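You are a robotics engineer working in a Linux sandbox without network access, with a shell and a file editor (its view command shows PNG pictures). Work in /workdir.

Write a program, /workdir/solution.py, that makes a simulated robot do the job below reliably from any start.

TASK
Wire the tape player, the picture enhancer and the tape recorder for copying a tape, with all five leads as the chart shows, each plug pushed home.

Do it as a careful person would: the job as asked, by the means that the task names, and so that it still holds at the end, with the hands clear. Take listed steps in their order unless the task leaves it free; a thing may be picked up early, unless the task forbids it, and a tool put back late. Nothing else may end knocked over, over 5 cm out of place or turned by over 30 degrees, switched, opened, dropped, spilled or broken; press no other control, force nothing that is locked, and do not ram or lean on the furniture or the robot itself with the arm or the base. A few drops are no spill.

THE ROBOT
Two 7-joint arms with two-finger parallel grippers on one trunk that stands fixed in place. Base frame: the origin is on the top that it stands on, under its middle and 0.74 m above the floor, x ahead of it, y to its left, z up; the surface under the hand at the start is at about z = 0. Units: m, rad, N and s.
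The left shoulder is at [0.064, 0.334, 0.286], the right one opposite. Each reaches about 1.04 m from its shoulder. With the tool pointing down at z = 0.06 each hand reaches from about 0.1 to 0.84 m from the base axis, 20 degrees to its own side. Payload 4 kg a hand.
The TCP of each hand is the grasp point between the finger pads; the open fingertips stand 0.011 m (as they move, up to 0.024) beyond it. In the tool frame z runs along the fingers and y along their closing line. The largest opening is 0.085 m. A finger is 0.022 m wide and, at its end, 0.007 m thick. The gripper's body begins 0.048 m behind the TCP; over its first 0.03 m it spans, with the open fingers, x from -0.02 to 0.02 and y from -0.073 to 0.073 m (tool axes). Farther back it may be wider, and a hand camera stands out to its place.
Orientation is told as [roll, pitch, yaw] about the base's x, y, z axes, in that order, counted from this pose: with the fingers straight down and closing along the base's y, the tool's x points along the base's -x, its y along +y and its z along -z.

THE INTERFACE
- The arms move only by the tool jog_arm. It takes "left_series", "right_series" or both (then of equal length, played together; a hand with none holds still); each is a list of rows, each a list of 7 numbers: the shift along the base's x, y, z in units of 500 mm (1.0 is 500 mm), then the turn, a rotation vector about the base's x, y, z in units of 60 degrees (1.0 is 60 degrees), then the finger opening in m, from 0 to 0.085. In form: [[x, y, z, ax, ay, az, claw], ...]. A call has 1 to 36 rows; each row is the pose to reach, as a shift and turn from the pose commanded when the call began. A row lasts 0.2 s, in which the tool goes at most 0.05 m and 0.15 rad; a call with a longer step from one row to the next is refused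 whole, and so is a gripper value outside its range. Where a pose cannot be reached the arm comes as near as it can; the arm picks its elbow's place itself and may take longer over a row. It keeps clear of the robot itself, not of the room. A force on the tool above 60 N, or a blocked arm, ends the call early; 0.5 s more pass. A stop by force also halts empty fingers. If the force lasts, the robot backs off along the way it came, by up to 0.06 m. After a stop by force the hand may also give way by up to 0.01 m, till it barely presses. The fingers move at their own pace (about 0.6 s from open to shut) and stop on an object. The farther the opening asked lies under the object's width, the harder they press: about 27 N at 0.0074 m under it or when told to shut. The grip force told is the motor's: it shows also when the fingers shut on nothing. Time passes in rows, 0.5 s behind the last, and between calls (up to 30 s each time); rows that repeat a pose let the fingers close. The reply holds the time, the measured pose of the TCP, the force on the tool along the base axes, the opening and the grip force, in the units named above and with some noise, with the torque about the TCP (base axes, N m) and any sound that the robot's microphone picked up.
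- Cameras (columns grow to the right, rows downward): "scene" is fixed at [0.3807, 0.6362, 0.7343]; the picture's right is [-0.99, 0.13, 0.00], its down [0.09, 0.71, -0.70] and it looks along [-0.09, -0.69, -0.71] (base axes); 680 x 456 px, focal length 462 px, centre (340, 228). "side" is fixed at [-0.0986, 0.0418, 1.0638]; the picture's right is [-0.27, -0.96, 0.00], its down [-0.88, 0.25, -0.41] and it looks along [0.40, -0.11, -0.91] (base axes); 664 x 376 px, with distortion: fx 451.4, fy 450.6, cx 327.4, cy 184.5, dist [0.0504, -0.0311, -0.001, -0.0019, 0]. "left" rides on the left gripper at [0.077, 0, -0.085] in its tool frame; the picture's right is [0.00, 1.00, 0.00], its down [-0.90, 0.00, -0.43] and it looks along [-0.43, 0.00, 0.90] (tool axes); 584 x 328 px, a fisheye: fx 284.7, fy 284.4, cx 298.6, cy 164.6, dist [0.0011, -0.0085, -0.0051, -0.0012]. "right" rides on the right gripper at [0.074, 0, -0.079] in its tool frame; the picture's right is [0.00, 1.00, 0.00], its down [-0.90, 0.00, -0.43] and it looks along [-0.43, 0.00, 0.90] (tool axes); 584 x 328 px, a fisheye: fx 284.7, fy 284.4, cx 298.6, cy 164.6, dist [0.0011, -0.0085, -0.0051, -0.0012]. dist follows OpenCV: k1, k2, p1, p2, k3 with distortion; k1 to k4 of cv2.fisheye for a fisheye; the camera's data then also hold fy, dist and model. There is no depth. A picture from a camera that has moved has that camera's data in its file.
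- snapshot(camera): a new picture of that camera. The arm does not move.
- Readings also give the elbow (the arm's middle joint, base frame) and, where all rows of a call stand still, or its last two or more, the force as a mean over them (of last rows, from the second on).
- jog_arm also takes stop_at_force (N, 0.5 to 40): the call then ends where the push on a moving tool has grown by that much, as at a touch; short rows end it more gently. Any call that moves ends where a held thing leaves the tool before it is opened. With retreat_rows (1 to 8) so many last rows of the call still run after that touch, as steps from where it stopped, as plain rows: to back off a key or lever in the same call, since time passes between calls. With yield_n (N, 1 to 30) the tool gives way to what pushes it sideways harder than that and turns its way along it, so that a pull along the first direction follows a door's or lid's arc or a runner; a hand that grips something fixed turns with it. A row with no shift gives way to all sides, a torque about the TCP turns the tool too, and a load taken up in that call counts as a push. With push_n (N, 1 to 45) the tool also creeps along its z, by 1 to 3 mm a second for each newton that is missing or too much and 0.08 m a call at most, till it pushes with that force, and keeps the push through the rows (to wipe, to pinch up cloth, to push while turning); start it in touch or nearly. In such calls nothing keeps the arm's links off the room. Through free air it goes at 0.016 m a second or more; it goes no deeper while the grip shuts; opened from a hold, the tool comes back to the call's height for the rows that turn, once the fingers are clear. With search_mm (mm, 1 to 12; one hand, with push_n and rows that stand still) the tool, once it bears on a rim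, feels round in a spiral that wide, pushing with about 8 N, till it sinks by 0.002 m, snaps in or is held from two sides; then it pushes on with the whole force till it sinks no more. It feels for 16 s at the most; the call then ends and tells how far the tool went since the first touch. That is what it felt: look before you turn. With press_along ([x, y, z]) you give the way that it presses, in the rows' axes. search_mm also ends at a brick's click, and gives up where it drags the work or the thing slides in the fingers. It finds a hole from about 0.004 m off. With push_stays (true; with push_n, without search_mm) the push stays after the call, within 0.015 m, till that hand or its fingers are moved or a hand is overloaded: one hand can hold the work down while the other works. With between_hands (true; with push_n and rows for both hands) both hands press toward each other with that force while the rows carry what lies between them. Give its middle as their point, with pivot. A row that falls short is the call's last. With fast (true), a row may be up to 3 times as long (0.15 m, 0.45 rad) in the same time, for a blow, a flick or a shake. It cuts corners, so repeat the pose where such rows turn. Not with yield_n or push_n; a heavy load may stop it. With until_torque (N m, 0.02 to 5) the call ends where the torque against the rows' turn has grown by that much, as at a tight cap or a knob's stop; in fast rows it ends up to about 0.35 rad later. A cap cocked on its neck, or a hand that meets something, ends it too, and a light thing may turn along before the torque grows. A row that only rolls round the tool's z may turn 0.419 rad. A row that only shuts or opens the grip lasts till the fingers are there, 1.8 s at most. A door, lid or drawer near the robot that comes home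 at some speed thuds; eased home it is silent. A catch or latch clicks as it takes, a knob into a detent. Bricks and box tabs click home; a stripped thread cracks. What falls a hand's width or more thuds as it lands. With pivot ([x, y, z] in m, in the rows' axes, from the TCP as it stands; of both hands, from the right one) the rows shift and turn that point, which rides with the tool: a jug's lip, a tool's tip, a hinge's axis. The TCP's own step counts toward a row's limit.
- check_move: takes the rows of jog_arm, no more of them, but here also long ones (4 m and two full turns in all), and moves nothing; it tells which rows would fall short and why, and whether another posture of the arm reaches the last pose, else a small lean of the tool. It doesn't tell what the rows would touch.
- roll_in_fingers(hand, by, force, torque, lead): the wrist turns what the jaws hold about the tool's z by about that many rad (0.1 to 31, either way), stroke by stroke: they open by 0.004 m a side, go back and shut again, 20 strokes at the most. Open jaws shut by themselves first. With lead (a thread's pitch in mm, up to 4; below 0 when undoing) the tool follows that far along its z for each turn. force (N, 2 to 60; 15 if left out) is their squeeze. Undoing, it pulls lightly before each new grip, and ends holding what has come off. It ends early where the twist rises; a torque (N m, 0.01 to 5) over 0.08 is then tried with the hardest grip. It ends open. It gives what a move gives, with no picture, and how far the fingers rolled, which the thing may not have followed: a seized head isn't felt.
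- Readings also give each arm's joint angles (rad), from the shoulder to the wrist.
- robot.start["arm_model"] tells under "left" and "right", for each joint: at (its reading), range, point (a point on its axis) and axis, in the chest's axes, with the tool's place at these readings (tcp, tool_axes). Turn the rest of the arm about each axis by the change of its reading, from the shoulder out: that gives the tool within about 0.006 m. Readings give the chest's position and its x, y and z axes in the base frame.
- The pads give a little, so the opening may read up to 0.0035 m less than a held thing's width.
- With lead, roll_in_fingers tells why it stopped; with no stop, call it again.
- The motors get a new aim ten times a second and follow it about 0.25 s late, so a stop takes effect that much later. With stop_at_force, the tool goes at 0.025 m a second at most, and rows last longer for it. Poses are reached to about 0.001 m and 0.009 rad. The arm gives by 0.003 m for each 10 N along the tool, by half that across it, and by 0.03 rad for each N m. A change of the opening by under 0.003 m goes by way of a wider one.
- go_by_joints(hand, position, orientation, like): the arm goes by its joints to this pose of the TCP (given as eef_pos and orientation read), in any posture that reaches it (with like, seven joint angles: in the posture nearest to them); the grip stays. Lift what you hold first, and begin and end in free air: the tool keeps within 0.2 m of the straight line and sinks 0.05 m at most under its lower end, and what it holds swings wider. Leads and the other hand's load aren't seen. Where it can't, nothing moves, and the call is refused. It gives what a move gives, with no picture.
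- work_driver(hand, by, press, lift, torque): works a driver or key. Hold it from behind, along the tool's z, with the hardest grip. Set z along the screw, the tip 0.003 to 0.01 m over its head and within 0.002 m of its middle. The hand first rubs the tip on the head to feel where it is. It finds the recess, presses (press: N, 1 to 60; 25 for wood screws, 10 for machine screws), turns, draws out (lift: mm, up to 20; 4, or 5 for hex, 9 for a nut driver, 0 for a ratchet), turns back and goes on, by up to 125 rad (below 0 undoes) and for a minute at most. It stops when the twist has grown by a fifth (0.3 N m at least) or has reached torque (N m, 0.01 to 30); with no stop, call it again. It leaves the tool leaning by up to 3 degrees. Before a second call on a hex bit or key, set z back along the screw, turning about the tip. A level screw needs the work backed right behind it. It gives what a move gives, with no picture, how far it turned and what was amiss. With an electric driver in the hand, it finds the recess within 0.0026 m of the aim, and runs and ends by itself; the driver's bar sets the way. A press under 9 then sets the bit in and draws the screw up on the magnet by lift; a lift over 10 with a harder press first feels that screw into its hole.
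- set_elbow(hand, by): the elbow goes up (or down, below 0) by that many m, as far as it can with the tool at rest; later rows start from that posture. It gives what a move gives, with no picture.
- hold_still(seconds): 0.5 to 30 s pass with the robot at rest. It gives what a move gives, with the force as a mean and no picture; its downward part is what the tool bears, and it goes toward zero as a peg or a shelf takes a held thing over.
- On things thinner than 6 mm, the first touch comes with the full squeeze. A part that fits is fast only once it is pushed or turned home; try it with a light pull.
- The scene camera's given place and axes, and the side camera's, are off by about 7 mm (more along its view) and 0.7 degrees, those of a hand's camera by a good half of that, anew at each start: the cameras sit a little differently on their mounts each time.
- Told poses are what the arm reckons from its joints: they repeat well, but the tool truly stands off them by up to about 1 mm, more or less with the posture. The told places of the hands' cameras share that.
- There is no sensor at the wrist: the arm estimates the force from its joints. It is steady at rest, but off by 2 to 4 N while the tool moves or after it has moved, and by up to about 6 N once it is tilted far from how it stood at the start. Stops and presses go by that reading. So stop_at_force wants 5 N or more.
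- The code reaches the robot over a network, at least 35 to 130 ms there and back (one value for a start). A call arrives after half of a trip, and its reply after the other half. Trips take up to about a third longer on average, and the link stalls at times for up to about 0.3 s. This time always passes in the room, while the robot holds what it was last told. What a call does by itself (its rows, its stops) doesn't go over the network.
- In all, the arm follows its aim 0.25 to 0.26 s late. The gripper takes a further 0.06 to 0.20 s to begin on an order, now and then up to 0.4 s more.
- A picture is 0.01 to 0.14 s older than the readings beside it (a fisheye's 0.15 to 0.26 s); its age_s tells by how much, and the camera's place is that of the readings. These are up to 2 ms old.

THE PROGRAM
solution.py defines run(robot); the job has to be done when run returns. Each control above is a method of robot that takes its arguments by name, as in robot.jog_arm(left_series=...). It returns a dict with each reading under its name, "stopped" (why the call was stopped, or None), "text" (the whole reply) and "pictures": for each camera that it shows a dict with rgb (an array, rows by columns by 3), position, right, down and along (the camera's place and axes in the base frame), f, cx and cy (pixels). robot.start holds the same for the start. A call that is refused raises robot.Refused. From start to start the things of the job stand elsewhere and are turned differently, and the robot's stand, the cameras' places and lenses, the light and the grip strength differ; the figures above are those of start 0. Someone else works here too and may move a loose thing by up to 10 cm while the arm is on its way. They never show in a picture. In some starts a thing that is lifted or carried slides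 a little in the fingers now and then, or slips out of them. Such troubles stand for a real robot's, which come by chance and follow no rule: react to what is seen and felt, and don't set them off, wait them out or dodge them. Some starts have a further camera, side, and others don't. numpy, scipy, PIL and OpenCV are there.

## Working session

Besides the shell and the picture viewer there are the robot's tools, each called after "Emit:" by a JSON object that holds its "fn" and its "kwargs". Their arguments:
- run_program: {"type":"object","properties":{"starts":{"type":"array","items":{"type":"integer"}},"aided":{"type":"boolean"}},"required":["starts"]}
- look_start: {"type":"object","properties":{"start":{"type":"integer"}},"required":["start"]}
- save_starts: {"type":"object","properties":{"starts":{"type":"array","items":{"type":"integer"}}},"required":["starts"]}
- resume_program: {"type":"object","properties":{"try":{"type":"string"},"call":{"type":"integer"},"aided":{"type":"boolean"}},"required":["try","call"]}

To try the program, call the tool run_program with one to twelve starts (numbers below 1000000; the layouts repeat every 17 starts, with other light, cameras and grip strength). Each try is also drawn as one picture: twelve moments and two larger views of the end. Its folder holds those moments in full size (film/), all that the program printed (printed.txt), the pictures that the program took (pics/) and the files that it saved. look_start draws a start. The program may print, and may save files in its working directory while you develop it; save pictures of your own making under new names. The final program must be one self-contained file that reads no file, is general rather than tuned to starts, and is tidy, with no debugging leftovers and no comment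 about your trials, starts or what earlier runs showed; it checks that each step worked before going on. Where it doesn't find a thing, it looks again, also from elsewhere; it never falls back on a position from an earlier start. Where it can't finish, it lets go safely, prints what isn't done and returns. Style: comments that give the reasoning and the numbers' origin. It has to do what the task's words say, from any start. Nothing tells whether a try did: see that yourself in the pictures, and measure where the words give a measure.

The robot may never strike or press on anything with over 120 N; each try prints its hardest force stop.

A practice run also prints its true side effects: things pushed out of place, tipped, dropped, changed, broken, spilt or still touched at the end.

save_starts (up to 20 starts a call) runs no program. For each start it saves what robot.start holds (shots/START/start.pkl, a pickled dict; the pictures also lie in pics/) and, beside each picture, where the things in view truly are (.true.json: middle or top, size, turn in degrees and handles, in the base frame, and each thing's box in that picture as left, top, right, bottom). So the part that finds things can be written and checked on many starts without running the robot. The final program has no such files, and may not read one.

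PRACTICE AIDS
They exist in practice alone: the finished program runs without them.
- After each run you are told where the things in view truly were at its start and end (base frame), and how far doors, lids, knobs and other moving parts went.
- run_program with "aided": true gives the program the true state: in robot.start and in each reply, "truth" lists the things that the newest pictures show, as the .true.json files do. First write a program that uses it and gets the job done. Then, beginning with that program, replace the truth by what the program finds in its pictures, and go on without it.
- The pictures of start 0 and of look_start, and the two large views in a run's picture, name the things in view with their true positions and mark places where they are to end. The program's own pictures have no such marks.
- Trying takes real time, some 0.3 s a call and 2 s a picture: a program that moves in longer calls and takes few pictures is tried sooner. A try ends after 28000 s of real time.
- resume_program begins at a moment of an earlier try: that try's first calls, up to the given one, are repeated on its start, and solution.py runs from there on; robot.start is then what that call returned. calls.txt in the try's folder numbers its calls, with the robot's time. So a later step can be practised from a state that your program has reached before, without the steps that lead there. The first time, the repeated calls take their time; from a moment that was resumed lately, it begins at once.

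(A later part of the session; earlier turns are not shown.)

```bash
cd /workdir; cat src/00_head.py src/80_job.py
```

```text
"""Wires the tape player, the picture enhancer and the tape recorder as the chart shows."""
import contextlib
import functools
import itertools
import re
from dataclasses import dataclass, replace

import cv2
import numpy as np
from scipy import ndimage
from scipy.spatial import cKDTree
from scipy.spatial.transform import Rotation

HANDS = ("left", "right")
OTHER = {"left": "right", "right": "left"}
EX, EY, EZ = np.eye(3)
FINGERS_DOWN = np.diag([-1.0, 1.0, -1.0])  # the tool's axes at orientation [0, 0, 0]

# The chart, line by line: the lead's colour and the two sockets that it joins.
CHART = {
    "yellow": (("player", "VIDEO OUT"), ("enhancer", "IN")),
    "green": (("enhancer", "OUT"), ("recorder", "VIDEO IN")),
    "white": (("player", "SOUND 1"), ("recorder", "SOUND 1")),
    "red": (("player", "SOUND 2"), ("recorder", "SOUND 2")),
    "blue": (("player", "PAUSE"), ("recorder", "PAUSE")),
}
LEAD_OF = {socket: colour for colour, pair in CHART.items() for socket in pair}
PARTNER = {a: b for pair in CHART.values() for a, b in (pair, pair[::-1])}

# The devices as measured (m): depth, width and height; and for each labelled socket the colour
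# of its ring and how far it lies to the left of the middle. All sockets are holes in the top.
DEVICES = {
    "player": ((0.19, 0.25, 0.075), {"PAUSE": ("blue", 0.075), "SOUND 1": ("white", 0.025),
                                     "SOUND 2": ("red", -0.025), "VIDEO OUT": ("yellow", -0.075)}),
    "recorder": ((0.19, 0.25, 0.075), {"VIDEO IN": ("yellow", 0.075), "SOUND 1": ("white", 0.025),
                                       "SOUND 2": ("red", -0.025), "PAUSE": ("blue", -0.075)}),
    "enhancer": ((0.12, 0.14, 0.060), {"IN": ("yellow", 0.03), "OUT": ("yellow", -0.03)}),
}
SOCKET_INSET = 0.040   # from a device's front to its row of sockets
RING_RADIUS = 0.011

# The leads as measured (m). A plug is a pin, a barrel, whose face comes to sit on the device,
# and a tapering sleeve from which the cable leaves.
CABLE_LENGTH = {"yellow": 0.30, "green": 0.30, "white": 0.62, "red": 0.62, "blue": 0.76}
PIN_LENGTH = {"yellow": 0.010, "green": 0.010, "white": 0.010, "red": 0.010, "blue": 0.014}
CABLE_RADIUS = 0.002
BARREL_RADIUS = 0.0065
BARREL_LENGTH = 0.026
PLUG_LENGTH = 0.038    # barrel and sleeve


# ---------------------------------------------------------------------------------------------
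# The job
# ---------------------------------------------------------------------------------------------

# From the middle of the row outward: so no finished lead hangs over a socket that is still
# empty, and the hand, which ends up on the outer side, meets no standing plug.
ORDER = [("player", "VIDEO OUT"), ("enhancer", "IN"), ("recorder", "VIDEO IN"), ("enhancer", "OUT"),
         ("player", "SOUND 2"), ("recorder", "SOUND 1"), ("player", "SOUND 1"), ("recorder", "SOUND 2"),
         ("player", "PAUSE"), ("recorder", "PAUSE")]
MOST_TRIES = 14        # for each socket
MOST_HEAVES = 5
MOST_TIME = 5000       # s; a job without mishaps takes about 600
TUG = 11               # N; a free lead pulls with under 1 N, but the reading drifts by up to 6


class Job:
    def __init__(self, robot):
        self.body, self.room, self.first_places = Body(robot), None, None
        self.sighted = {colour: [] for colour in CHART}   # free plugs, roughly, as last seen
        self.tries = dict.fromkeys(ORDER, 0)
        self.setbacks = dict.fromkeys(ORDER, 0)
        self.heaves, self.missed = 0, np.zeros(3)
        self.caught = []      # sockets whose plug's cable may lie under a device
        self.hemmed = set()   # sockets whose plug could not be got at
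        self.unsure = set()   # sockets to look at
        self.loose = []       # sockets whose plug may have popped, the likeliest first
        self.strained = set()   # sockets whose plug was tugged at: it creeps up to 4 mm before it pops

    # Looking

    def find_devices(self):
        body, views = self.body, list(self.body.first_views)
        for hand in HANDS:
            body.grip(hand, READY_GAP)
        for pan in (0.3, -0.6, 0.3, None):
            devices = {name: fit_device(name, [ring for view in views for ring in find_rings(view, size[2])])
                       for name, (size, _) in DEVICES.items()}
            if all(devices.values()):
                break
            if pan is None:
                raise Setback("not all three devices were found")
            for hand in HANDS:   # back and up from where they start, the hands meet nothing
                tool = body.tool(hand)
                goal = pose(tool[:3, 3] + [-0.035, 0, 0.02], turn(pan * EX) @ tool[:3, :3])
                body.jog(hand, steps_through([tool, goal, goal]))
                views.append(body.view(hand))
        self.room = body.room = Room(devices, [arm.points[0] * [1, 1, 0] for arm in body.arms.values()])
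        self.first_places = {name: device.place for name, device in devices.items()}
        body.tracker = Tracker(body.cameras, devices)
        for view in views:
            body.tracker.learn(view)

    def note_plugs(self, view, colours):
        for colour in colours:
            for plug in spot_plugs(view, colour, self.room):
                same = [p for p in self.sighted[colour] if norm(p.centre - plug.centre) < 0.03]
                self.forget(plug, 0.03)
                self.sighted[colour].append(max(same + [plug], key=lambda p: p.match))

    def forget(self, plug, within):
        self.sighted[plug.colour] = [p for p in self.sighted[plug.colour] if norm(p.centre - plug.centre) > within]

    def survey(self, ahead, aside, colours):
        """Looks down on a part of the table, counted from the middle of the enhancer."""
        target = self.room.devices["enhancer"].frame[:3, 3] + [ahead, aside, 0]
        eyes = [np.array([x, target[1] - share * aside, z]) for share in (0, 0.2) for z in (0.38, 0.44)
                for x in np.clip(target[0] + np.array([-0.04, 0.04]), 0.22, 0.4)]
        view = self.body.look_at("left" if aside > 0 else "right", target, eyes, (EX, -EX))
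        if view:
            self.note_plugs(view, colours)

    def close_views(self, guess):
        """Two pictures from either side of the plug: a cable shows its height only across it."""
        along, target = level(heading(guess.axis)), guess.point(0.03)
        hands = HANDS if target[1] + 0.15 * along[1] > 0 else HANDS[::-1]
        views, sides = [], (-20, 20)
        for _ in range(2):
            spares = (sides[0] + 12, sides[1] - 12, sides[0] - 15, sides[1] + 15)
            for distances, hand, angles in itertools.product(((0.2, 0.25, 0.3), (0.35, 0.4)), hands, (sides, spares)):
                view = None
                for distance in distances:
                    eyes = [target + distance * unit(turn(angle * along) @ EZ + slant * along)
                            for angle in np.radians(angles) for slant in (-0.3, 0, 0.3)]
                    view = view or self.body.look_at(hand, target, [e for e in eyes if self.room.in_sight(e, guess.centre)])
                if view:
                    views.append(view)
                    sight = view.eye - target
                    sides = np.degrees(np.arctan2(sight @ np.cross(along, EZ), sight[2])) + np.array([-40, 40])
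                    break
        return views

    def find_plug(self, socket):
        """A free plug of the socket's lead, measured from close by, with the pictures. If both
        are free it takes the one at the socket's end of the lead."""
        colour, here, there = LEAD_OF[socket], self.room.socket(socket), self.room.socket(PARTNER[socket])
        side, free, checked = np.sign(here[1] - there[1]), 2 - (PARTNER[socket] in self.room.seated), []
        parts = [(ahead, aside * side) for ahead, aside in (
            (-0.17, 0.2), (-0.17, -0.2), (-0.1, 0.42), (-0.1, -0.42), (0, 0.12), (0, -0.12),
            (-0.3, 0.1), (-0.3, 0.5), (-0.3, -0.5), (0.03, 0.4), (0.03, -0.4))]

        def credit(plug):
            return plug.match - 0.15 * sum(norm(plug.centre - place) < 0.04 for place in checked)

        def fitness(plug):
            return side * (0.03 * plug.axis[1] + 0.3 * np.clip(plug.centre[1] - (here[1] + there[1]) / 2, -0.3, 0.3))

        for _ in range(25):
            # The more of the table has been searched, the poorer a guess is worth a close look.
            early = len(parts) > 7
            likely = [p for p in self.sighted[colour] if credit(p) > (0.42 if early else 0.3 if parts else 0.18)]
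            guess = max(likely, default=None, key=lambda p: min(credit(p), 0.5) + fitness(p))
            if guess is None or (early and len(likely) < free and fitness(guess) < 0):
                if not parts:
                    break
                self.survey(*parts.pop(0), [colour])
                continue
            self.forget(guess, 0.05)
            checked.append(guess.centre)
            views = self.close_views(guess)
            plug = locate_plug(views, colour, guess.centre, self.room) if len(views) == 2 else None
            if plug is None:
                for view in views:
                    self.note_plugs(view, [colour])
                continue
            self.forget(plug, 0.05)
            self.sighted[colour].append(replace(plug, match=0.8))
            if norm(plug.centre - guess.centre) < 0.08 and abs(plug.axis @ unit(views[0].eye - views[1].eye)) < 0.75:
                return settled(plug, self.room), views
        raise Setback(f"no free {colour} plug was found")

    def look_down(self, sockets):
        """Pictures of the sockets from up to three sides, one at a time."""
        for slant in ((-0.3, 0), (-0.1, 0.35), (-0.6, -0.3)):
            target = np.mean([self.room.socket(socket) for socket in sockets], 0)
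            near, far = HANDS if target[1] > 0 else HANDS[::-1]
            eyes = [target + distance * unit([*slant, 1]) for distance in (0.26, 0.3, 0.34)]
            view = self.body.look_at(near, target, eyes, (EX, -EX)) or self.body.look_at(far, target, eyes)
            if view:
                yield view

    def measure(self, guess):
        """Finds a device anew that may have moved."""
        self.body.tracker.reset(guess)
        for _ in self.look_down([(guess.name, label) for label in guess.sockets]):
            if self.body.tracker.sure_of(guess.name):
                return self.room.devices[guess.name]
        raise Setback(f"the {guess.name} is not where it was thought to be")

    def review(self):
        """Looks at the unsure sockets of one device. Where no hole shows, a plug stands."""
        room, name = self.room, min(self.unsure)[0]
        covered = [socket for socket in self.unsure if socket[0] == name]
        self.unsure -= set(covered)
        for view in self.look_down(covered):
            for socket in [s for s in covered if seen_empty(view, room.socket(s))]:
                covered.remove(socket)
                if socket in room.seated:
                    del room.seated[socket]
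                    self.strained |= {PARTNER[socket]} & set(room.seated)
            if not covered or (self.all_snapped() and set(covered) <= set(room.seated)):
                return
        for socket in set(covered) - set(room.seated):
            room.seated[socket] = room.front(socket)
            self.loose.insert(0, socket)

    def all_snapped(self):
        return self.body.snaps - self.body.pops >= len(self.room.seated)

    # Handling

    def get_ready(self, carry):
        """Brings the hand aloft over the lead, in a posture that lasts through the carry."""
        body, hand = self.body, carry.hand

        def hindered():
            return body.rehearse(hand, body.joints(hand)[None], [carry.path])[0] < -0.003

        if body.rehearse(hand, carry.posture[None], [carry.path])[0] < 0.003:
            body.park(OTHER[hand])
        body.reach(hand, carry.posture)
        if hindered():
            body.park(OTHER[hand])
        if hindered():
            body.go_by_joints(hand, body.route(hand, [carry.posture]))
        if hindered():
            raise Setback(f"the {hand} arm has no room for the carry")

    def take(self, carry, plug):
        body, hand, grasp = self.body, carry.hand, carry.grasp
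        body.opening[hand] = grasp.gap
        body.move(hand, *carry.way_in[:2], step=0.025)
        view = body.view(hand)
        if grasp.station < BARREL_LENGTH and view.shows(plug.centre) and not self.room.hides(view.eye, plug.tail).any():
            again = refine_plug([view], plug, lying=True)
            if (again.match < 0.15 or norm(again.centre - plug.centre) > 0.008) and not self.seen_twice(plug):
                raise Setback("the plug is not where it was measured")
        # A cable is so thin that the fingertips have to graze what it lies on.
        goal = shifted(grasp.tool, -0.001 * (grasp.station > BARREL_LENGTH) * grasp.frame[:3, 2])
        body.move(hand, goal, step=0.004, stop_at_force=9)
        if norm((body.tool(hand) - goal)[:3, 3]) > 0.0035:
            raise Setback("the fingers came down on something")
        body.grip(hand, 0.0)
        self.check_hold(carry)

    def seen_twice(self, plug):
        """Whether the plug was missed at this same place before, and yet was found there again."""
        before, self.missed = self.missed, plug.centre
        return norm(plug.centre - before) < 0.004

    def check_hold(self, carry):
        gap = self.body.gap(carry.hand)
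        # On the barrel, or else on the cable or the sleeve; the pads give a little.
        least, most = (0.0112, 0.015) if carry.grasp.station < BARREL_LENGTH else (0.0008, 0.014)
        if not least < gap < most:
            raise Setback(f"the fingers, {1000 * gap:.1f} mm apart, do not hold the lead as they should")

    def push_home(self, carry, socket):
        """Pushes the held plug in until it snaps."""
        body, hand = self.body, carry.hand
        body.view(hand)   # the rings, from close by, set the socket's place right
        shift = self.room.socket(socket) + GRIP_STATION * EZ - carry.end[:3, 3]
        if norm(shift) > 0.01:
            raise Setback("the device has moved")
        over, home = shifted(carry.way[-1], shift), shifted(carry.way_out[0], shift)
        body.move(hand, over)
        heard = body.snaps
        body.move(hand, shifted(home, -0.008 * EZ), step=0.002, stop_at_force=15)
        for options in ({"push_n": 16, "search_mm": 5}, {"push_n": 24}):
            if body.snaps == heard:
                self.check_hold(carry)
                body.jog(hand, [body.tool(hand)] * 2, press_along=[0, 0, -1], **options)
        if body.snaps == heard:
            raise Setback("the plug did not snap in")
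        self.bear_down(hand)

    def bear_down(self, hand):
        """After a stop the hand gives way, which draws a plug up to 2 mm back out of its seat."""
        self.body.jog(hand, [self.body.tool(hand)] * 2, press_along=[0, 0, -1], push_n=18)

    def let_go(self, carry):
        self.body.grip(carry.hand, READY_GAP)
        self.body.move(carry.hand, *carry.way_out[1:], step=0.015)

    def carry_out(self, carry, plug, socket=None):
        """Makes the carry: into the socket, or else onto its resting place. After a mishap it
        lays the lead back where it was."""
        body, hand = self.body, carry.hand
        self.get_ready(carry)
        gone = []
        try:
            self.take(carry, plug)
            for part in (carry.way[:1], carry.way[1:]):
                gone += part
                stopped = body.move(hand, *part, step=0.02, stop_at_force=TUG)
                self.check_hold(carry)
                if stopped:
                    self.caught += [end for end in CHART[plug.colour] if end not in self.room.seated]
                    self.strained |= set(CHART[plug.colour]) & set(self.room.seated)
                    raise Setback("the lead is caught")
            if socket:
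                self.unsure.add(socket)
                self.push_home(carry, socket)
                self.unsure.remove(socket)
                self.room.seated[socket] = -carry.end[:3, 2]
            else:
                body.move(hand, carry.way_out[0], step=0.004, stop_at_force=7)
        except Setback:
            if body.gap(hand) < 0.0008:
                self.forget(plug, 0.05)
            self.lay_back(carry, gone)
            raise
        self.forget(plug, 0.05)
        self.let_go(carry)

    def press(self, socket):
        """Takes hold of a plug that stands in its socket, and pushes it home."""
        if socket not in self.room.seated:
            return
        body, lean = self.body, self.room.seated.pop(socket)   # it is no obstacle to this hold
        plug = Plug(LEAD_OF[socket], self.room.socket(socket) + 0.018 * EZ, -EZ)
        carry = Planner(body, plug, plug.tail, None, 0).pressing(socket)
        self.room.seated[socket] = lean
        if carry is None:
            raise Setback(f"no way to press the {LEAD_OF[socket]} plug")
        self.get_ready(carry)
        try:
            body.move(carry.hand, *carry.way_in[:2], step=0.025)
            body.move(carry.hand, carry.way_in[2], step=0.004, stop_at_force=7)
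            body.grip(carry.hand, 0.0)
            if body.gap(carry.hand) < 0.006:   # something else covered the hole
                del self.room.seated[socket]
            self.check_hold(carry)
            self.bear_down(carry.hand)
        finally:
            self.let_go(carry)

    def lay_back(self, carry, gone):
        body, hand = self.body, carry.hand
        if gone and body.gap(hand) > 0.0008:
            reached = np.argmin([np.abs(tool - body.tool(hand)).max() for tool in gone])
            body.jog(hand, steps_through([body.tool(hand), *gone[reached::-1], carry.way_in[1]], 0.02))
            body.jog(hand, steps_through([body.tool(hand), carry.grasp.tool], 0.004), stop_at_force=7)
        body.grip(hand, max(READY_GAP, carry.grasp.gap))
        body.jog(hand, steps_through([body.tool(hand), body.aloft(body.tool(hand))], 0.02))

    def study(self, socket):
        plug, views = self.find_plug(socket)
        return Planner(self.body, plug, trace_cable(views, plug.colour, plug.tail, self.room), Ground(views, plug, self.room),
                       min(0.3 * self.setbacks[socket], 1.5))

    def unpin(self, socket):
        """Lifts a device off the cable of this socket's plug, if one stands on it."""
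        planner = self.study(socket)
        if planner.pinned():
            self.measure(planner.pinned()[0])
        if not planner.pinned():
            return
        device, course = planner.pinned()
        goal = place_behind(self.room, device, course, self.first_places[device.name])
        if norm(goal.outline() - device.outline()).max() > 0.01:
            self.move_device(device, goal)
            self.caught = [socket] + [s for s in self.caught if s != PARTNER[socket]]

    def move_device(self, device, goal):
        body, motion = self.body, goal.frame @ np.linalg.inv(device.frame)
        self.heaves += 1
        holds = clasp(body, device, motion)
        if holds is None:
            raise Setback(f"no way to lift the {device.name}")
        far, near = HANDS if device.place[1] < 0 else HANDS[::-1]
        body.park(near)
        for hand in (far, near):
            route = body.route(hand, [holds[hand][1]])
            if route is None:
                raise Setback(f"no clear way for the {hand} arm")
            body.go_by_joints(hand, route)
        try:
            for hand, (way, _) in holds.items():
                body.grip(hand, 0.0)
                body.move(hand, way[0])
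                if body.move(hand, *way[1:], step=0.01, stop_at_force=10):
                    raise Setback("the fingers came down on something")
            body.heave(motion)
        finally:
            for hand, (way, _) in holds.items():
                out = unit((way[1] - way[2])[:3, 3])
                beside = shifted(body.tool(hand), 0.003 * out)
                body.jog(hand, [beside] * 2 + steps_through([beside, body.aloft(beside)], 0.015))
                body.grip(hand, READY_GAP)
        self.measure(goal)

    def follow_cable(self, socket):
        """A planner for the cable that leaves the plug in this socket, as far as it can be seen."""
        body, room, colour = self.body, self.room, LEAD_OF[socket]
        cable = Plug(colour, room.socket(socket) + BARREL_LENGTH / 2 * EZ, -EZ).tail
        while len(cable) * CABLE_STEP < CABLE_LENGTH[colour]:
            target, views = cable[-1] + 0.04 * unit(cable[-1] - cable[-2]), []
            for slant in ((-0.5, 0), (0, 0.4), (0, -0.4)):
                eyes = [target + distance * unit([slant[0] + nearer, slant[1], 1])
                        for distance in (0.24, 0.3, 0.36) for nearer in (0, -0.2)]
                first, second = HANDS if target[1] > 0 else HANDS[::-1]
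                views.append(body.look_at(first, target, eyes) or body.look_at(second, target, eyes))
            views = [view for view in views if view]
            if len(views) < 2:
                raise Setback(f"the {colour} cable is out of sight")
            more = trace_cable(views, colour, cable[-2:], room)
            cable = np.r_[cable, more[1:]]
            if len(more) < 25:
                break
        cable = cable[:int(CABLE_LENGTH[colour] / CABLE_STEP)][::-1]
        axis = unit(cable[0] - cable[1])
        end = Plug(colour, cable[0] + (PLUG_LENGTH - BARREL_LENGTH / 2) * axis, axis)
        return Planner(body, end, cable, Ground(views, end, room), 0.5)

    def advance(self, socket):
        """Seats a plug in the socket, or moves it to where that can be done next time."""
        colour, partner = LEAD_OF[socket], PARTNER[socket]
        if socket in self.hemmed and partner in self.room.seated:
            self.hemmed.remove(socket)
            planner = self.follow_cable(partner)
            carry = planner.swinging(partner)
            if carry:
                self.carry_out(carry, planner.plug)
                self.sighted[colour] = []
                return
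        self.hemmed.add(socket)
        planner = self.study(socket)
        plug = planner.plug
        seating = planner.seating(socket)
        shifting = planner.shifting(socket) if seating is None or self.tries[socket] % 4 == 0 else None
        carry = shifting or seating
        if carry is None:
            raise Setback(f"no way to take the {plug.colour} plug where it lies")
        if self.setbacks[socket] % 4:
            self.hemmed.remove(socket)
        self.carry_out(carry, plug, None if shifting else socket)
        self.hemmed.discard(socket)
        # The plug at the other end is drawn along once the cable is taut.
        end = carry.end[:3, 3]
        reach = CABLE_LENGTH[plug.colour] - (0 if shifting else 0.12)
        for other in self.sighted[plug.colour]:
            pull = (end - other.centre) * [1, 1, 0]
            other.centre = other.centre + unit(pull) * max(0, norm(pull) - reach)
        if shifting:
            axis = carry.end[:3, 0]
            self.sighted[plug.colour].append(Plug(plug.colour, end + (carry.grasp.station - 0.013) * axis, axis, 1.0))

    def work(self):
        self.find_devices()
        for ahead, aside in ((-0.12, -0.42), (-0.17, -0.15), (-0.12, 0.42), (-0.17, 0.15)):
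            self.survey(ahead, aside, CHART)
        self.caught = [socket for socket in ORDER if any(
            runs_into(plug, self.room.devices[socket[0]]) for plug in self.sighted[LEAD_OF[socket]])]
        body, seated, pops, finished = self.body, self.room.seated, 0, False
        while True:
            left = [s for s in ORDER if s not in seated and self.tries[s] < MOST_TRIES
                    and body.reading["time"] < MOST_TIME]
            if body.pops > pops or not (left or finished):
                self.unsure |= set(seated)
                self.loose = list(seated)[::-1]
            pops, finished = body.pops, not left
            try:
                if self.unsure:
                    self.review()
                elif self.loose and not self.all_snapped():
                    self.press(self.loose.pop(0))
                elif self.caught and self.heaves < MOST_HEAVES:
                    self.unpin(self.caught.pop(0))
                elif left:
                    # A socket that gives trouble waits, as other moves may free its lead.
                    socket = min(left, key=lambda s: ORDER.index(s) + 0.4 * self.setbacks[s])
                    self.tries[socket] += 1
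                    self.setbacks[socket] += 1
                    self.advance(socket)
                    self.setbacks[socket] -= 1
                elif self.strained:
                    self.press(self.strained.pop())
                else:
                    return
            except Setback as setback:
                print(f"Setback: {setback}.")


def run(robot):
    job = Job(robot)
    try:
        job.work()
        for hand in HANDS:
            job.body.park(hand)
    except Setback as setback:
        print(f"Stopped: {setback}.")
    undone = [socket for socket in ORDER if job.room is None or socket not in job.room.seated]
    for device, label in undone:
        print(f"Not done: the {LEAD_OF[device, label]} lead is not in the {device}'s {label}.")
    if not undone:
        print("All ten plugs are home.")
```

```bash
cd /workdir; cat src/70_plan.py src/75_heave.py
```

```text
# ---------------------------------------------------------------------------------------------
# Planning a carry
# ---------------------------------------------------------------------------------------------
# A plug lies flat and has to go in upright. So the fingers shut across it with the hand leaning
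# back over the cable; a quarter turn forward then stands it on its pin, with the hand still
# above the device. What is held has a frame: x along the lead toward the pin, z toward the hand.
# Choices are ranked by costs, scaled so that 1 is a marked drawback.

GRIP_STATION = 0.0195   # behind the barrel's face; the pads then clear the device by 4 mm
HOVER = 0.012           # of the pin's tip over the device
LEAST_CLEARANCE = 0.003


def hold(lean, depth, reverse=False):
    """The tool's pose in the frame of what it holds. It leans toward the cable by `lean`, and
    the pads' lowest corner reaches `depth` past the lead's axis. The camera is on the pin's
    side unless `reverse`."""
    sin, cos = np.sin(abs(lean)), np.cos(lean)
    # The pads touch the lead from `first` to `last`, counted from that corner.
    first = -depth * sin / cos
    last = min(depth * cos / max(sin, 1e-6), 2 * PAD_HALF * cos + (depth - 2 * PAD_HALF * sin) * sin / cos)
    last = depth * cos / sin if depth < 2 * PAD_HALF * sin else last
    way = 1 if lean >= 0 else -1
    x, z = np.array([cos, 0, way * sin]), np.array([way * sin, 0, -cos])
    tcp = np.array([-way * (first + last) / 2, 0, -depth]) + way * PAD_HALF * x - PAD_END * z
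    return aligned(tcp, -x if reverse else x, z)


@dataclass(eq=False)
class Grasp:
    frame: np.ndarray     # of the lead, once the shutting fingers have turned it straight
    hold: np.ndarray
    station: float        # how far along the lead from the barrel's face
    gap: float            # of the fingers as they come down
    kind: tuple           # grasps of a kind are alike for the arm
    cost: float

    @property
    def tool(self):
        return self.frame @ self.hold

    @property
    def width(self):
        return 2 * (BARREL_RADIUS if self.station < BARREL_LENGTH else CABLE_RADIUS)


@dataclass(eq=False)
class Carry:
    grasp: Grasp
    end: np.ndarray       # the frame that the lead is brought to
    cost: float
    way_in: list = None   # the tool's poses: aloft, just over the lead, and at it
    way: list = None      # ... from the lift to just over the end
    way_out: list = None  # ... and from the end back aloft
    hand: str = None
    posture: np.ndarray = None

    @property
    def path(self):
        return steps_through(self.way_in + self.way + self.way_out)


class Planner:
    """Finds the ways in which one plug, as just seen, can be carried."""

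    def __init__(self, body, plug, cable, ground, whim):
        self.body, self.room = body, body.room
        self.plug, self.cable, self.ground = plug, cable, ground
        self.whim = whim   # a random part of the costs, so that a failure is not just repeated

    def grasps(self, stations, leans, skews, reversals):
        """The grasps that have room, the best of each kind. Skewed ones fit in nearer to a
        device; the flat pads turn the light plug straight as they shut."""
        found = []
        for (station, point, along), roll in itertools.product(stations, np.radians(np.arange(-150, 181, 30))):
            radius = BARREL_RADIUS if station <= PLUG_LENGTH else CABLE_RADIUS
            frame = aligned(point, along, EZ + 0.001 * EX) @ pose(0, turn(roll * EX))
            raised = self.room.work(point) - radius
            if roll and raised < 0.003:
                continue
            # The deeper the hold, the less an error of the height matters.
            depths = {radius - 0.0004: 0.0} if raised < 0.001 else {0.006: 0.3, 0.008: 0.0, 0.0095: -0.2}
            for lean, skew, reverse, depth in itertools.product(np.radians(leans), np.radians(skews), reversals, depths):
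                gap = round(2 * radius + 0.010 + 0.022 * abs(np.sin(skew)), 3)
                found.append(Grasp(frame @ pose(0, turn(skew * EZ)), hold(lean, depth, reverse), station, gap,
                                   (round(station / 0.05), roll, lean, skew, reverse),
                                   4 * skew ** 2 + depths[depth] + 0.6 * (radius < BARREL_RADIUS) + 8 * station))
        for gap, width in {(g.gap, g.width) for g in found}:
            group = [g for g in found if (g.gap, g.width) == (gap, width)]
            tools, balls = np.array([g.tool for g in group]), hand_balls(gap)
            clear, arch = self.body.clearance(tools, balls)
            tips = np.concatenate([b[b[:, 2] > -0.005] for b in (balls, hand_balls(width))])
            pinch = (self.ground.distance(carried(tools, tips[:, :3])) - tips[:, 3]).min(1)
            costs = (0.6 * ramp(clear, 0.005, LEAST_CLEARANCE) + 25 * arch + 60 * self.push(tools, balls)
                     + 0.5 * ramp(pinch, 0.005, 0) + 4 * ramp(pinch, 0, -0.003))
            for grasp, cost, fits in zip(group, costs, clear > LEAST_CLEARANCE):
                grasp.cost += cost + self.whim * self.body.random.random() if fits else np.inf
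        best = {g.kind: g for g in sorted(found, key=lambda g: -g.cost) if np.isfinite(g.cost)}
        return sorted(best.values(), key=lambda g: g.cost)

    def cable_stations(self):
        """Places to take the cable. Where it is low the fingers go right down to the surface,
        since its height is known less well than that."""
        stations = []
        for i in range(2, len(self.cable) - 2, 2):
            point, along = self.cable[i].copy(), self.cable[i - 2] - self.cable[i + 2]
            if point[2] < self.room.support(point) + 0.012:
                point[2], along[2] = self.room.support(point) + CABLE_RADIUS, 0
            stations.append((PLUG_LENGTH + i * CABLE_STEP, point, unit(along)))
        return stations

    def ends(self, socket, held):
        """The frames in which a plug that is held so can stand in the socket, and their costs."""
        foot, partner = self.room.socket(socket), PARTNER[socket]
        first = partner not in self.room.seated
        # The cable bends away from the hand. It should bend toward the lead's other socket,
        # and also toward the front while the other plug still lies there.
        best_side = heading(unit(foot - self.room.socket(partner)) - 0.5 * first * self.room.front(socket))
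        sides = np.arange(0, 2 * np.pi, np.pi / 12)
        ends = np.array([aligned(foot + GRIP_STATION * EZ, -EZ, side) for side in level(sides)])
        clear, arch = self.body.clearance(ends @ held, hand_balls(READY_GAP))
        # From a hand that is low the camera doesn't see the ring.
        costs = (25 * arch + 0.3 * ramp(clear, 0.008, 0.004) + 0.7 * (0.85 - held[0, 2])
                 + (0.5 if first else 0.15) * wrap(sides - best_side) ** 2
                 + self.whim * self.body.random.random(len(sides)))
        return ends[clear > 0.004], costs[clear > 0.004]

    def seating(self, socket, limit=3.5):
        """The best carry that ends in the socket, or None."""
        plug = self.plug
        grasps = self.grasps([(GRIP_STATION, plug.point(GRIP_STATION), plug.axis)],
                             (58, 50, 42, 32, 22, 12), (0, -12, 12, -24, 24), (False,))
        carries = [Carry(grasp, end, grasp.cost + cost) for grasp in grasps[:30]
                   for end, cost in zip(*self.ends(socket, grasp.hold)) if grasp.cost + cost < limit + self.whim]
        # Coming from the front, the plug passes no standing ones, and keeps its mate off the devices.
        over = (PIN_LENGTH[plug.colour] + HOVER) * EZ
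        before = (0.05 if PARTNER[socket] in self.room.seated else 0.09) * self.room.front(socket)
        return self.best(carries, lambda carry, arm: self.lift(carry, arm, over + before, over))

    def pressing(self, socket):
        """The best way to a hold on a plug that stands in the socket, or None."""
        carries = []
        for lean in np.radians((55, 35)):
            held = hold(lean, BARREL_RADIUS + 0.002)
            for side, (end, cost) in enumerate(zip(*self.ends(socket, held))):
                grasp = Grasp(shifted(end, 0.005 * EZ), held, GRIP_STATION, READY_GAP, (lean, side), 0)
                carries.append(Carry(grasp, end, cost))
        return self.best(carries, lambda carry, arm: replace(carry, way=[]))

    def shifting(self, socket):
        """The best carry to a place from which the plug can be seated, or None. For this the
        hand may lean any way, and take the cable where the plug is hemmed in."""
        plug = self.plug
        stations = [(behind, plug.point(behind), plug.axis) for behind in (0.013, 0.007, GRIP_STATION)]
        stations += self.cable_stations()
        grasps = self.grasps(stations, (0, -25, 25, -50, 50), (0, -25, 25), (False, True))[:60]
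        for centre, axis, pull in self.resting_places(socket) if grasps else []:
            laid = Plug(plug.colour, centre, axis)
            # Let go, a plug swings round by up to 20 degrees toward where its cable pulls.
            sprung = Plug(plug.colour, centre, unit(axis + 0.4 * unit(pull)))
            if not all(Planner(self.body, p, p.tail, self.ground, 0).seating(socket, limit)
                       for p, limit in ((laid, 2.0), (sprung, 2.6))):
                continue
            carries = [Carry(g, aligned(laid.point(g.station) + self.rest_height(g) * EZ, axis, EZ), g.cost)
                       for g in grasps]
            # A plug that hangs from the fingers is set down first, and its cable laid behind it.
            carry = self.best(carries, lambda c, arm: self.lift(
                c, arm, (0.025 + c.grasp.station) * EZ + 0.5 * (c.grasp.station - 0.013) * axis, 0.02 * EZ))
            if carry:
                return carry
        return None

    @staticmethod
    def rest_height(grasp):
        """How far above a lying plug's axis this hold ends, with the fingertips just clear."""
        corners = outward(grasp.hold, [(PAD_HALF, 0, PAD_END), (-PAD_HALF, 0, PAD_END)])
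        return max(0, -corners[:, 2].min() - BARREL_RADIUS) + 0.001

    def resting_places(self, socket):
        """Free, flat places with room for the hand, that the cable can reach:
        (centre, axis, the way from the cable's far part to there)."""
        plug, room, partner = self.plug, self.room, PARTNER[socket]
        spots = self.ground.points[::9, ::9].reshape(-1, 3) + (BARREL_RADIUS - CABLE_RADIUS) * EZ
        spots = spots[(self.ground.freedom(spots) > 0.015) & (norm(spots - plug.centre) > 0.01)]
        axes = np.tile(level(np.arange(0, 2 * np.pi, np.pi / 8)), (len(spots), 1))
        centres = np.repeat(spots, 16, 0)
        tails, on_table = centres - 0.025 * axes, centres[:, 2] < 0.02
        if partner in room.seated:
            # The arch takes up about 0.09 m of the cable, and the way down to the table more.
            anchor, reach = room.socket(partner), CABLE_LENGTH[plug.colour] - np.where(on_table, 0.125, 0.09)
        else:
            anchor, reach = self.cable[-1] + 0.1 * unit(self.cable[-1] - plug.centre), 1.0
        pull = (tails - anchor) * [1, 1, 0]
        free = np.minimum.reduce([self.ground.freedom(centres + ahead * axes) for ahead in (0.012, -0.005, -0.02)])
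        columns = np.minimum.reduce([norm(centres - foot) for foot in room.columns])
        frames = np.tile(np.eye(4), (len(axes), 1, 1))
        frames[:, :3, 0], frames[:, :3, 1], frames[:, :3, 3] = axes, np.cross(EZ, axes), centres - 0.0065 * axes
        costs = (4 * norm(centres - plug.centre) + 0.3 * (1 - axes @ plug.axis) + 2 * (1 - (axes * unit(pull)).sum(1))
                 + ramp(free, 0.032, 0.018) + 1.5 * ramp(columns, 0.24, 0.12) + 2 * ramp(room.furniture(centres), 0.17, 0.06)
                 + ramp(norm(pull), 0.14, 0.07) + (2.0 if plug.colour == "white" else 0.3) * ~on_table
                 + self.whim * self.body.random.random(len(axes)))
        order = np.argsort(costs)
        order = order[((free > 0.016) & (norm(pull) < reach))[order]][:1200]
        if not len(order):
            return
        costs[order] += np.min([self.drawback(socket, frames[order], lean) for lean in np.radians((55, 40, 25))], 0)
        for _ in range(8):
            best = order[costs[order].argmin()]
            yield centres[best], axes[best], pull[best]
            costs += 10 * (norm(centres - centres[best]) + 0.08 * norm(axes - axes[best]) < 0.06)

    def drawback(self, socket, frames, lean):
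        """A quick estimate of what it costs to seat plugs that lie in these frames."""
        body, held = self.body, hold(lean, BARREL_RADIUS)
        ends, end_costs = self.ends(socket, held)
        # The plug may settle a little off, so the hand needs its room with some to spare.
        tools = frames @ hold(lean, -0.01)
        clear, arch = body.clearance(tools, hand_balls(READY_GAP + 0.02))
        reach = np.full(len(frames), 9.0)
        for hand, arm in body.arms.items() if len(ends) else []:
            index, q = arm.postures(ends @ held)
            wrists, span = arm.wrist(tools), arm.span(tools)
            free = np.minimum(norm((wrists - body.arms[OTHER[hand]].points[0])[:, :2]) - 0.07, self.room.furniture(wrists))
            reach = np.minimum(reach, end_costs[index[body.spare(hand, q, PARKED) > 0.005]].min(initial=9)
                               + 3 * (ramp(span, 0.33, 0.28) + ramp(span, 0.66, 0.72) + ramp(free, 0.12, 0.07)))
        return 3 * ramp(clear, 0.018, 0) + 25 * arch + reach

    def swinging(self, socket):
        """The best carry that swings the cable of a seated plug, and with it the free one, out
        onto the open table; or None. It is let go in the air, once the free plug has touched down."""
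        room, foot = self.room, self.room.socket(socket)
        grasps = self.grasps(self.cable_stations()[:10], (0, -25, 25, -50, 50), (0,), (False, True))
        ways, carries = level(np.arange(0, 2 * np.pi, np.pi / 12)), []
        for grasp in grasps[:40]:
            length = PLUG_LENGTH + len(self.cable) * CABLE_STEP - grasp.station
            rest = max(CABLE_LENGTH[self.plug.colour] - length, 0) + PLUG_LENGTH
            height = np.clip(0.5 * rest, 0.03, 0.1)
            # The bend over the seated plug takes up about 0.06 m.
            reach = np.sqrt(np.clip((length - 0.06) ** 2 - (foot[2] + PLUG_LENGTH - height) ** 2, 0.07 ** 2, 0.22 ** 2))
            places = foot * [1, 1, 0] + reach * ways
            landings = places + 0.05 * ways
            free = np.minimum.reduce([room.furniture(landings) - 0.06]
                                     + [norm(landings - column) - 0.12 for column in room.columns]
                                     + [device.distance(landings) for device in room.devices.values()])
            aside = np.abs(landings[:, 1] - room.chart[1])
            for way, place, cost in zip(ways, places, 4 * ramp(free, 0.12, 0.03) + 4 * ramp(aside, 0.25, 0.55)):
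                spin = wrap(heading(way) - heading(grasp.frame[:3, 3] - foot))
                axes, along = turn(spin * EZ) @ grasp.frame[:3, :3], unit(way - 0.7 * EZ)
                tip = Rotation.align_vectors([along], [axes[:, 0]])[0]
                if cost < 3:
                    carries.append(Carry(grasp, pose(place + height * EZ, tip.as_matrix() @ axes),
                                         grasp.cost + cost + 0.4 * abs(spin) + 0.4 * tip.magnitude()))
        return self.best(carries, lambda carry, arm: self.lift(carry, arm, 0.06 * EZ, 0.02 * EZ))

    def pinned(self):
        """The device that stands on the cable, and the cable's likely course under it; or None."""
        cable = np.r_[self.plug.point([0, 0.02]), self.cable]
        onward = unit((cable[-1] - cable[-14:][0]) * [1, 1, 0])
        for point in np.r_[self.cable, cable[-1] + np.outer(np.arange(0, 0.06, CABLE_STEP), onward)]:
            for device in self.room.devices.values():
                if point[2] < 0.015 and device.distance(point) < 0.004:
                    return device, point + np.outer(np.arange(0, 0.25, 0.005), onward)
        return None

    def with_approach(self, carry):
        """The carry with its ways in and out; None if there is no room for them."""
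        body, grasp, last = self.body, carry.grasp, carry.end @ carry.grasp.hold
        near = shifted(grasp.tool, 0.025 * grasp.frame[:3, 2])
        way_in = [body.aloft(near), near, grasp.tool]
        tools, balls = steps_through(way_in, 0.008), hand_balls(grasp.gap)
        if body.clearance(tools, balls)[0].min() < LEAST_CLEARANCE:
            return None
        # Drawn well back along their length, the fingers slip out of any loop of the cable.
        for back in (0.08, 0.055, 0.03):
            off = shifted(last, 0.02 * carry.end[:3, 2] - back * last[:3, 2])
            way_out = [last, off, body.aloft(off)]
            hull = outward(off, np.r_[HAND_HULL[:, :3], [WRIST]])
            if (body.clearance(steps_through(way_out, 0.008), hand_balls(READY_GAP))[0].min() > LEAST_CLEARANCE
                    and (back < 0.04 or self.room.furniture(hull).min() > 0.085)):
                return replace(carry, way_in=way_in, way_out=way_out, cost=carry.cost + 20 * self.push(tools, balls).max())
        return None

    def push(self, tools, balls):
        """How far hands at these poses would push the plug's own cable aside."""
        distance = cKDTree(self.cable).query(carried(tools, balls[:, :3]), distance_upper_bound=0.05)[0]
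        return np.maximum(balls[:, 3] + CABLE_RADIUS - distance, 0).max(1)

    def lift(self, carry, arm, *stops):
        """The carry with its way through the air; None if there is no room for one.
        `stops` are the last two places that it passes, counted from its end."""
        grasp = carry.grasp
        # The lead is tipped the short way and turned about the upright, both at once.
        start, arrival = grasp.frame[:3, 3], carry.end[:3, 3] + stops[0]
        whole = Rotation.from_matrix(carry.end[:3, :3] @ grasp.frame[:3, :3].T)
        spin = wrap(2 * np.arctan2(*whole.as_quat()[2:])) * EZ
        tip = rotvec(turn(-spin) @ whole.as_matrix())
        ahead = np.array([min(grasp.station, GRIP_STATION) + a for a in (0.006, -0.007, -0.02)])
        held = np.c_[inward(grasp.hold, np.outer(ahead, EX)), [0.006] * 3]
        balls = np.r_[hand_balls(grasp.width), held]
        shares = np.linspace(0, 1, 7)
        for height in np.unique(np.maximum(max(start[2] + 0.025, arrival[2] - 0.02), [0, 0.10, 0.125, 0.16, 0.19])):
            a, b = np.r_[start[:2], height], np.r_[arrival[:2], max(height, arrival[2])]
            frames = [pose(a + s * (b - a), turn(s * spin) @ turn(s * tip) @ grasp.frame[:3, :3]) for s in shares]
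            way = [frame @ grasp.hold for frame in frames + [shifted(carry.end, stops[1])]]
            if arm.span(way).min() < 0.295:
                continue
            clear, arch = self.body.clearance(steps_through(way, 0.012, 0.08), balls)
            if clear.min() > 0.008:
                return replace(carry, way=way, cost=carry.cost + 10 * arch.max() + 5 * max(height - 0.125, 0))
        return None

    def best(self, carries, with_way, rivals=dict.fromkeys(HANDS, PARKED)):
        """Of the carries that an arm can make from end to end in one posture, the best.
        `rivals` names the hands to try, each with the posture of the other arm meanwhile."""
        body, postures, best = self.body, {}, None
        carries, approached = sorted(carries, key=lambda c: c.cost), functools.cache(self.with_approach)

        def ends(carry):
            return ((carry.grasp.kind, shifted(carry.grasp.tool, 0.05 * EZ)),
                    (tuple(np.round((carry.end @ carry.grasp.hold)[:3] * 25).ravel()), carry.end @ carry.grasp.hold))

        for first in range(0, len(carries), 16):
            batch = carries[first:first + 16]
            if best and batch[0].cost > best.cost - 0.4:
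                break
            for hand, rival in rivals.items():
                arm = body.arms[hand]
                new = {key: tool for carry in batch for key, tool in ends(carry) if (hand, key) not in postures}
                if new:
                    index, q = arm.postures(list(new.values()))
                    fits = body.spare(hand, q, rival) > -0.005
                    postures.update({(hand, key): q[fits & (index == i)] for i, key in enumerate(new)})
                laid_out = [with_way(approached(carry), arm) for carry in batch
                            if all(len(postures[hand, key]) for key, _ in ends(carry)) and approached(carry)]
                tries = [(carry, q) for carry in laid_out if carry for q in postures[hand, carry.grasp.kind]]
                if not tries:
                    continue
                paths = {carry: carry.path for carry in {carry for carry, _ in tries}}
                q, _ = arm.follow(np.array([q for _, q in tries]), np.array([c.way_in[0] for c, _ in tries]), 4)
                spares = body.rehearse(hand, q, [paths[carry] for carry, _ in tries], rival)
                efforts = norm((q - body.joints(hand)) * JOINT_WEIGHT)
                for (carry, _), posture, spare, effort in zip(tries, q, spares, efforts):
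                    cost = carry.cost + 0.08 * effort + 0.6 * ramp(spare, 0.025, 0)
                    if spare > 0 and (best is None or cost < best.cost):
                        best = replace(carry, cost=cost, hand=hand, posture=posture)
        return best


# ---------------------------------------------------------------------------------------------
# Lifting a device off a cable
# ---------------------------------------------------------------------------------------------
# A device may stand on a lead. Pulled, the cable would only wedge behind a foot; so both hands
# raise the device's front and set it down just behind the cable.

def runs_into(plug, device):
    """Whether the plug lies on the table beside the device, with its cable heading for it."""
    beside = inward(device.frame, plug.centre)[0] > -device.size[0] / 2 - 0.01
    return (plug.match > 0.3 and plug.centre[2] < 0.02 and beside
            and device.distance(plug.point(np.arange(0.03, 0.2, 0.01))).min() < 0.01)


def place_behind(room, device, course, first):
    """The device at the place that best clears the cable's course, within 0.04 m of where it
    stood at first (0.05 m are allowed) and off its neighbours and the chart."""
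    others = [d for d in room.devices.values() if d is not device]
    margins = 0.014 - 0.1 * norm(course - course[0])   # the further on, the less sure the course

    def cost(moved):
        outline, away = moved.outline(), moved.place - first
        crowding = (ramp(min(d.distance(outline).min() for d in others), 0.015, 0.005)
                    + ramp(box_distance(outline - room.chart, (0.06, 0.22, 1)).min(), 0.002, -0.01))
        return (max((margins - moved.distance(course)).max(), 0) + 0.03 * crowding
                + 0.3 * norm(away[:2]) + 0.02 * abs(away[2]) + (norm(away[:2]) > 0.04 or abs(away[2]) > 0.38))

    shifts = itertools.product(np.arange(0, 0.04, 0.004), (-0.01, 0, 0.01), np.radians(np.arange(-16, 17, 2)))
    return min((Device(device.name, *(device.place + shift)) for shift in shifts), key=cost)


def side_holds(body, hand, device, motion):
    """Ways to set the shut fingertips against the device's side, near its front, and to follow
    its motion from there: (the poses aloft, beside it and at it; the arm's posture aloft)."""
    side, balls = 1 if hand == "left" else -1, hand_balls(0.0)
    out = side * device.frame[:3, 1]
    for under_top, lean in itertools.product((0.036, 0.028, 0.02, 0.013), np.radians((20, 30, 12, 40))):
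        back, up = np.cos(lean) * EZ + np.sin(lean) * out, np.sin(lean) * EZ - np.cos(lean) * out
        spot = outward(device.frame, device.size * [-0.5, side / 2, 1] + [0.03, 0, -under_top])
        for camera in (up, -up):
            tool = aligned(spot + PAD_END * back - PAD_HALF * up, camera, -back)
            way = [body.aloft(shifted(tool, 0.003 * out)), shifted(tool, 0.003 * out), tool]
            if body.clearance(steps_through(way[:2], 0.005), balls)[0].min() > 0.002:
                q = body.arms[hand].postures(way[:1])[1]
                q = q[np.argsort(norm((q - PARKED) * JOINT_WEIGHT))]
                # With the wrist bent as in parking, the way there is short. It is stiffer where
                # two of its joints share the squeeze.
                q = q[(q[:, 5] > 0) & (body.arms[hand].wrist_lever(q, out) < 0.24)]
                spare = body.rehearse(hand, q, [steps_through(way + [motion @ tool])] * len(q), PARKED)
                yield from ((way, posture) for posture in q[spare > 0.005][:2])


def clasp(body, device, motion):
    """A side hold for each hand, such that the arms keep apart; or None."""
    holds = [list(itertools.islice(side_holds(body, hand, device, motion), 12)) for hand in HANDS]
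    for left, right in itertools.product(*holds):
        lowered = [body.arms[hand].follow(q[None], way[2], 8)[0][0] for hand, (way, q) in zip(HANDS, (left, right))]
        if all(body.spare("left", np.array([left[1], lowered[0]]), q).min() > 0.005 for q in (right[1], lowered[1])):
            return dict(zip(HANDS, (left, right)))
    return None
```

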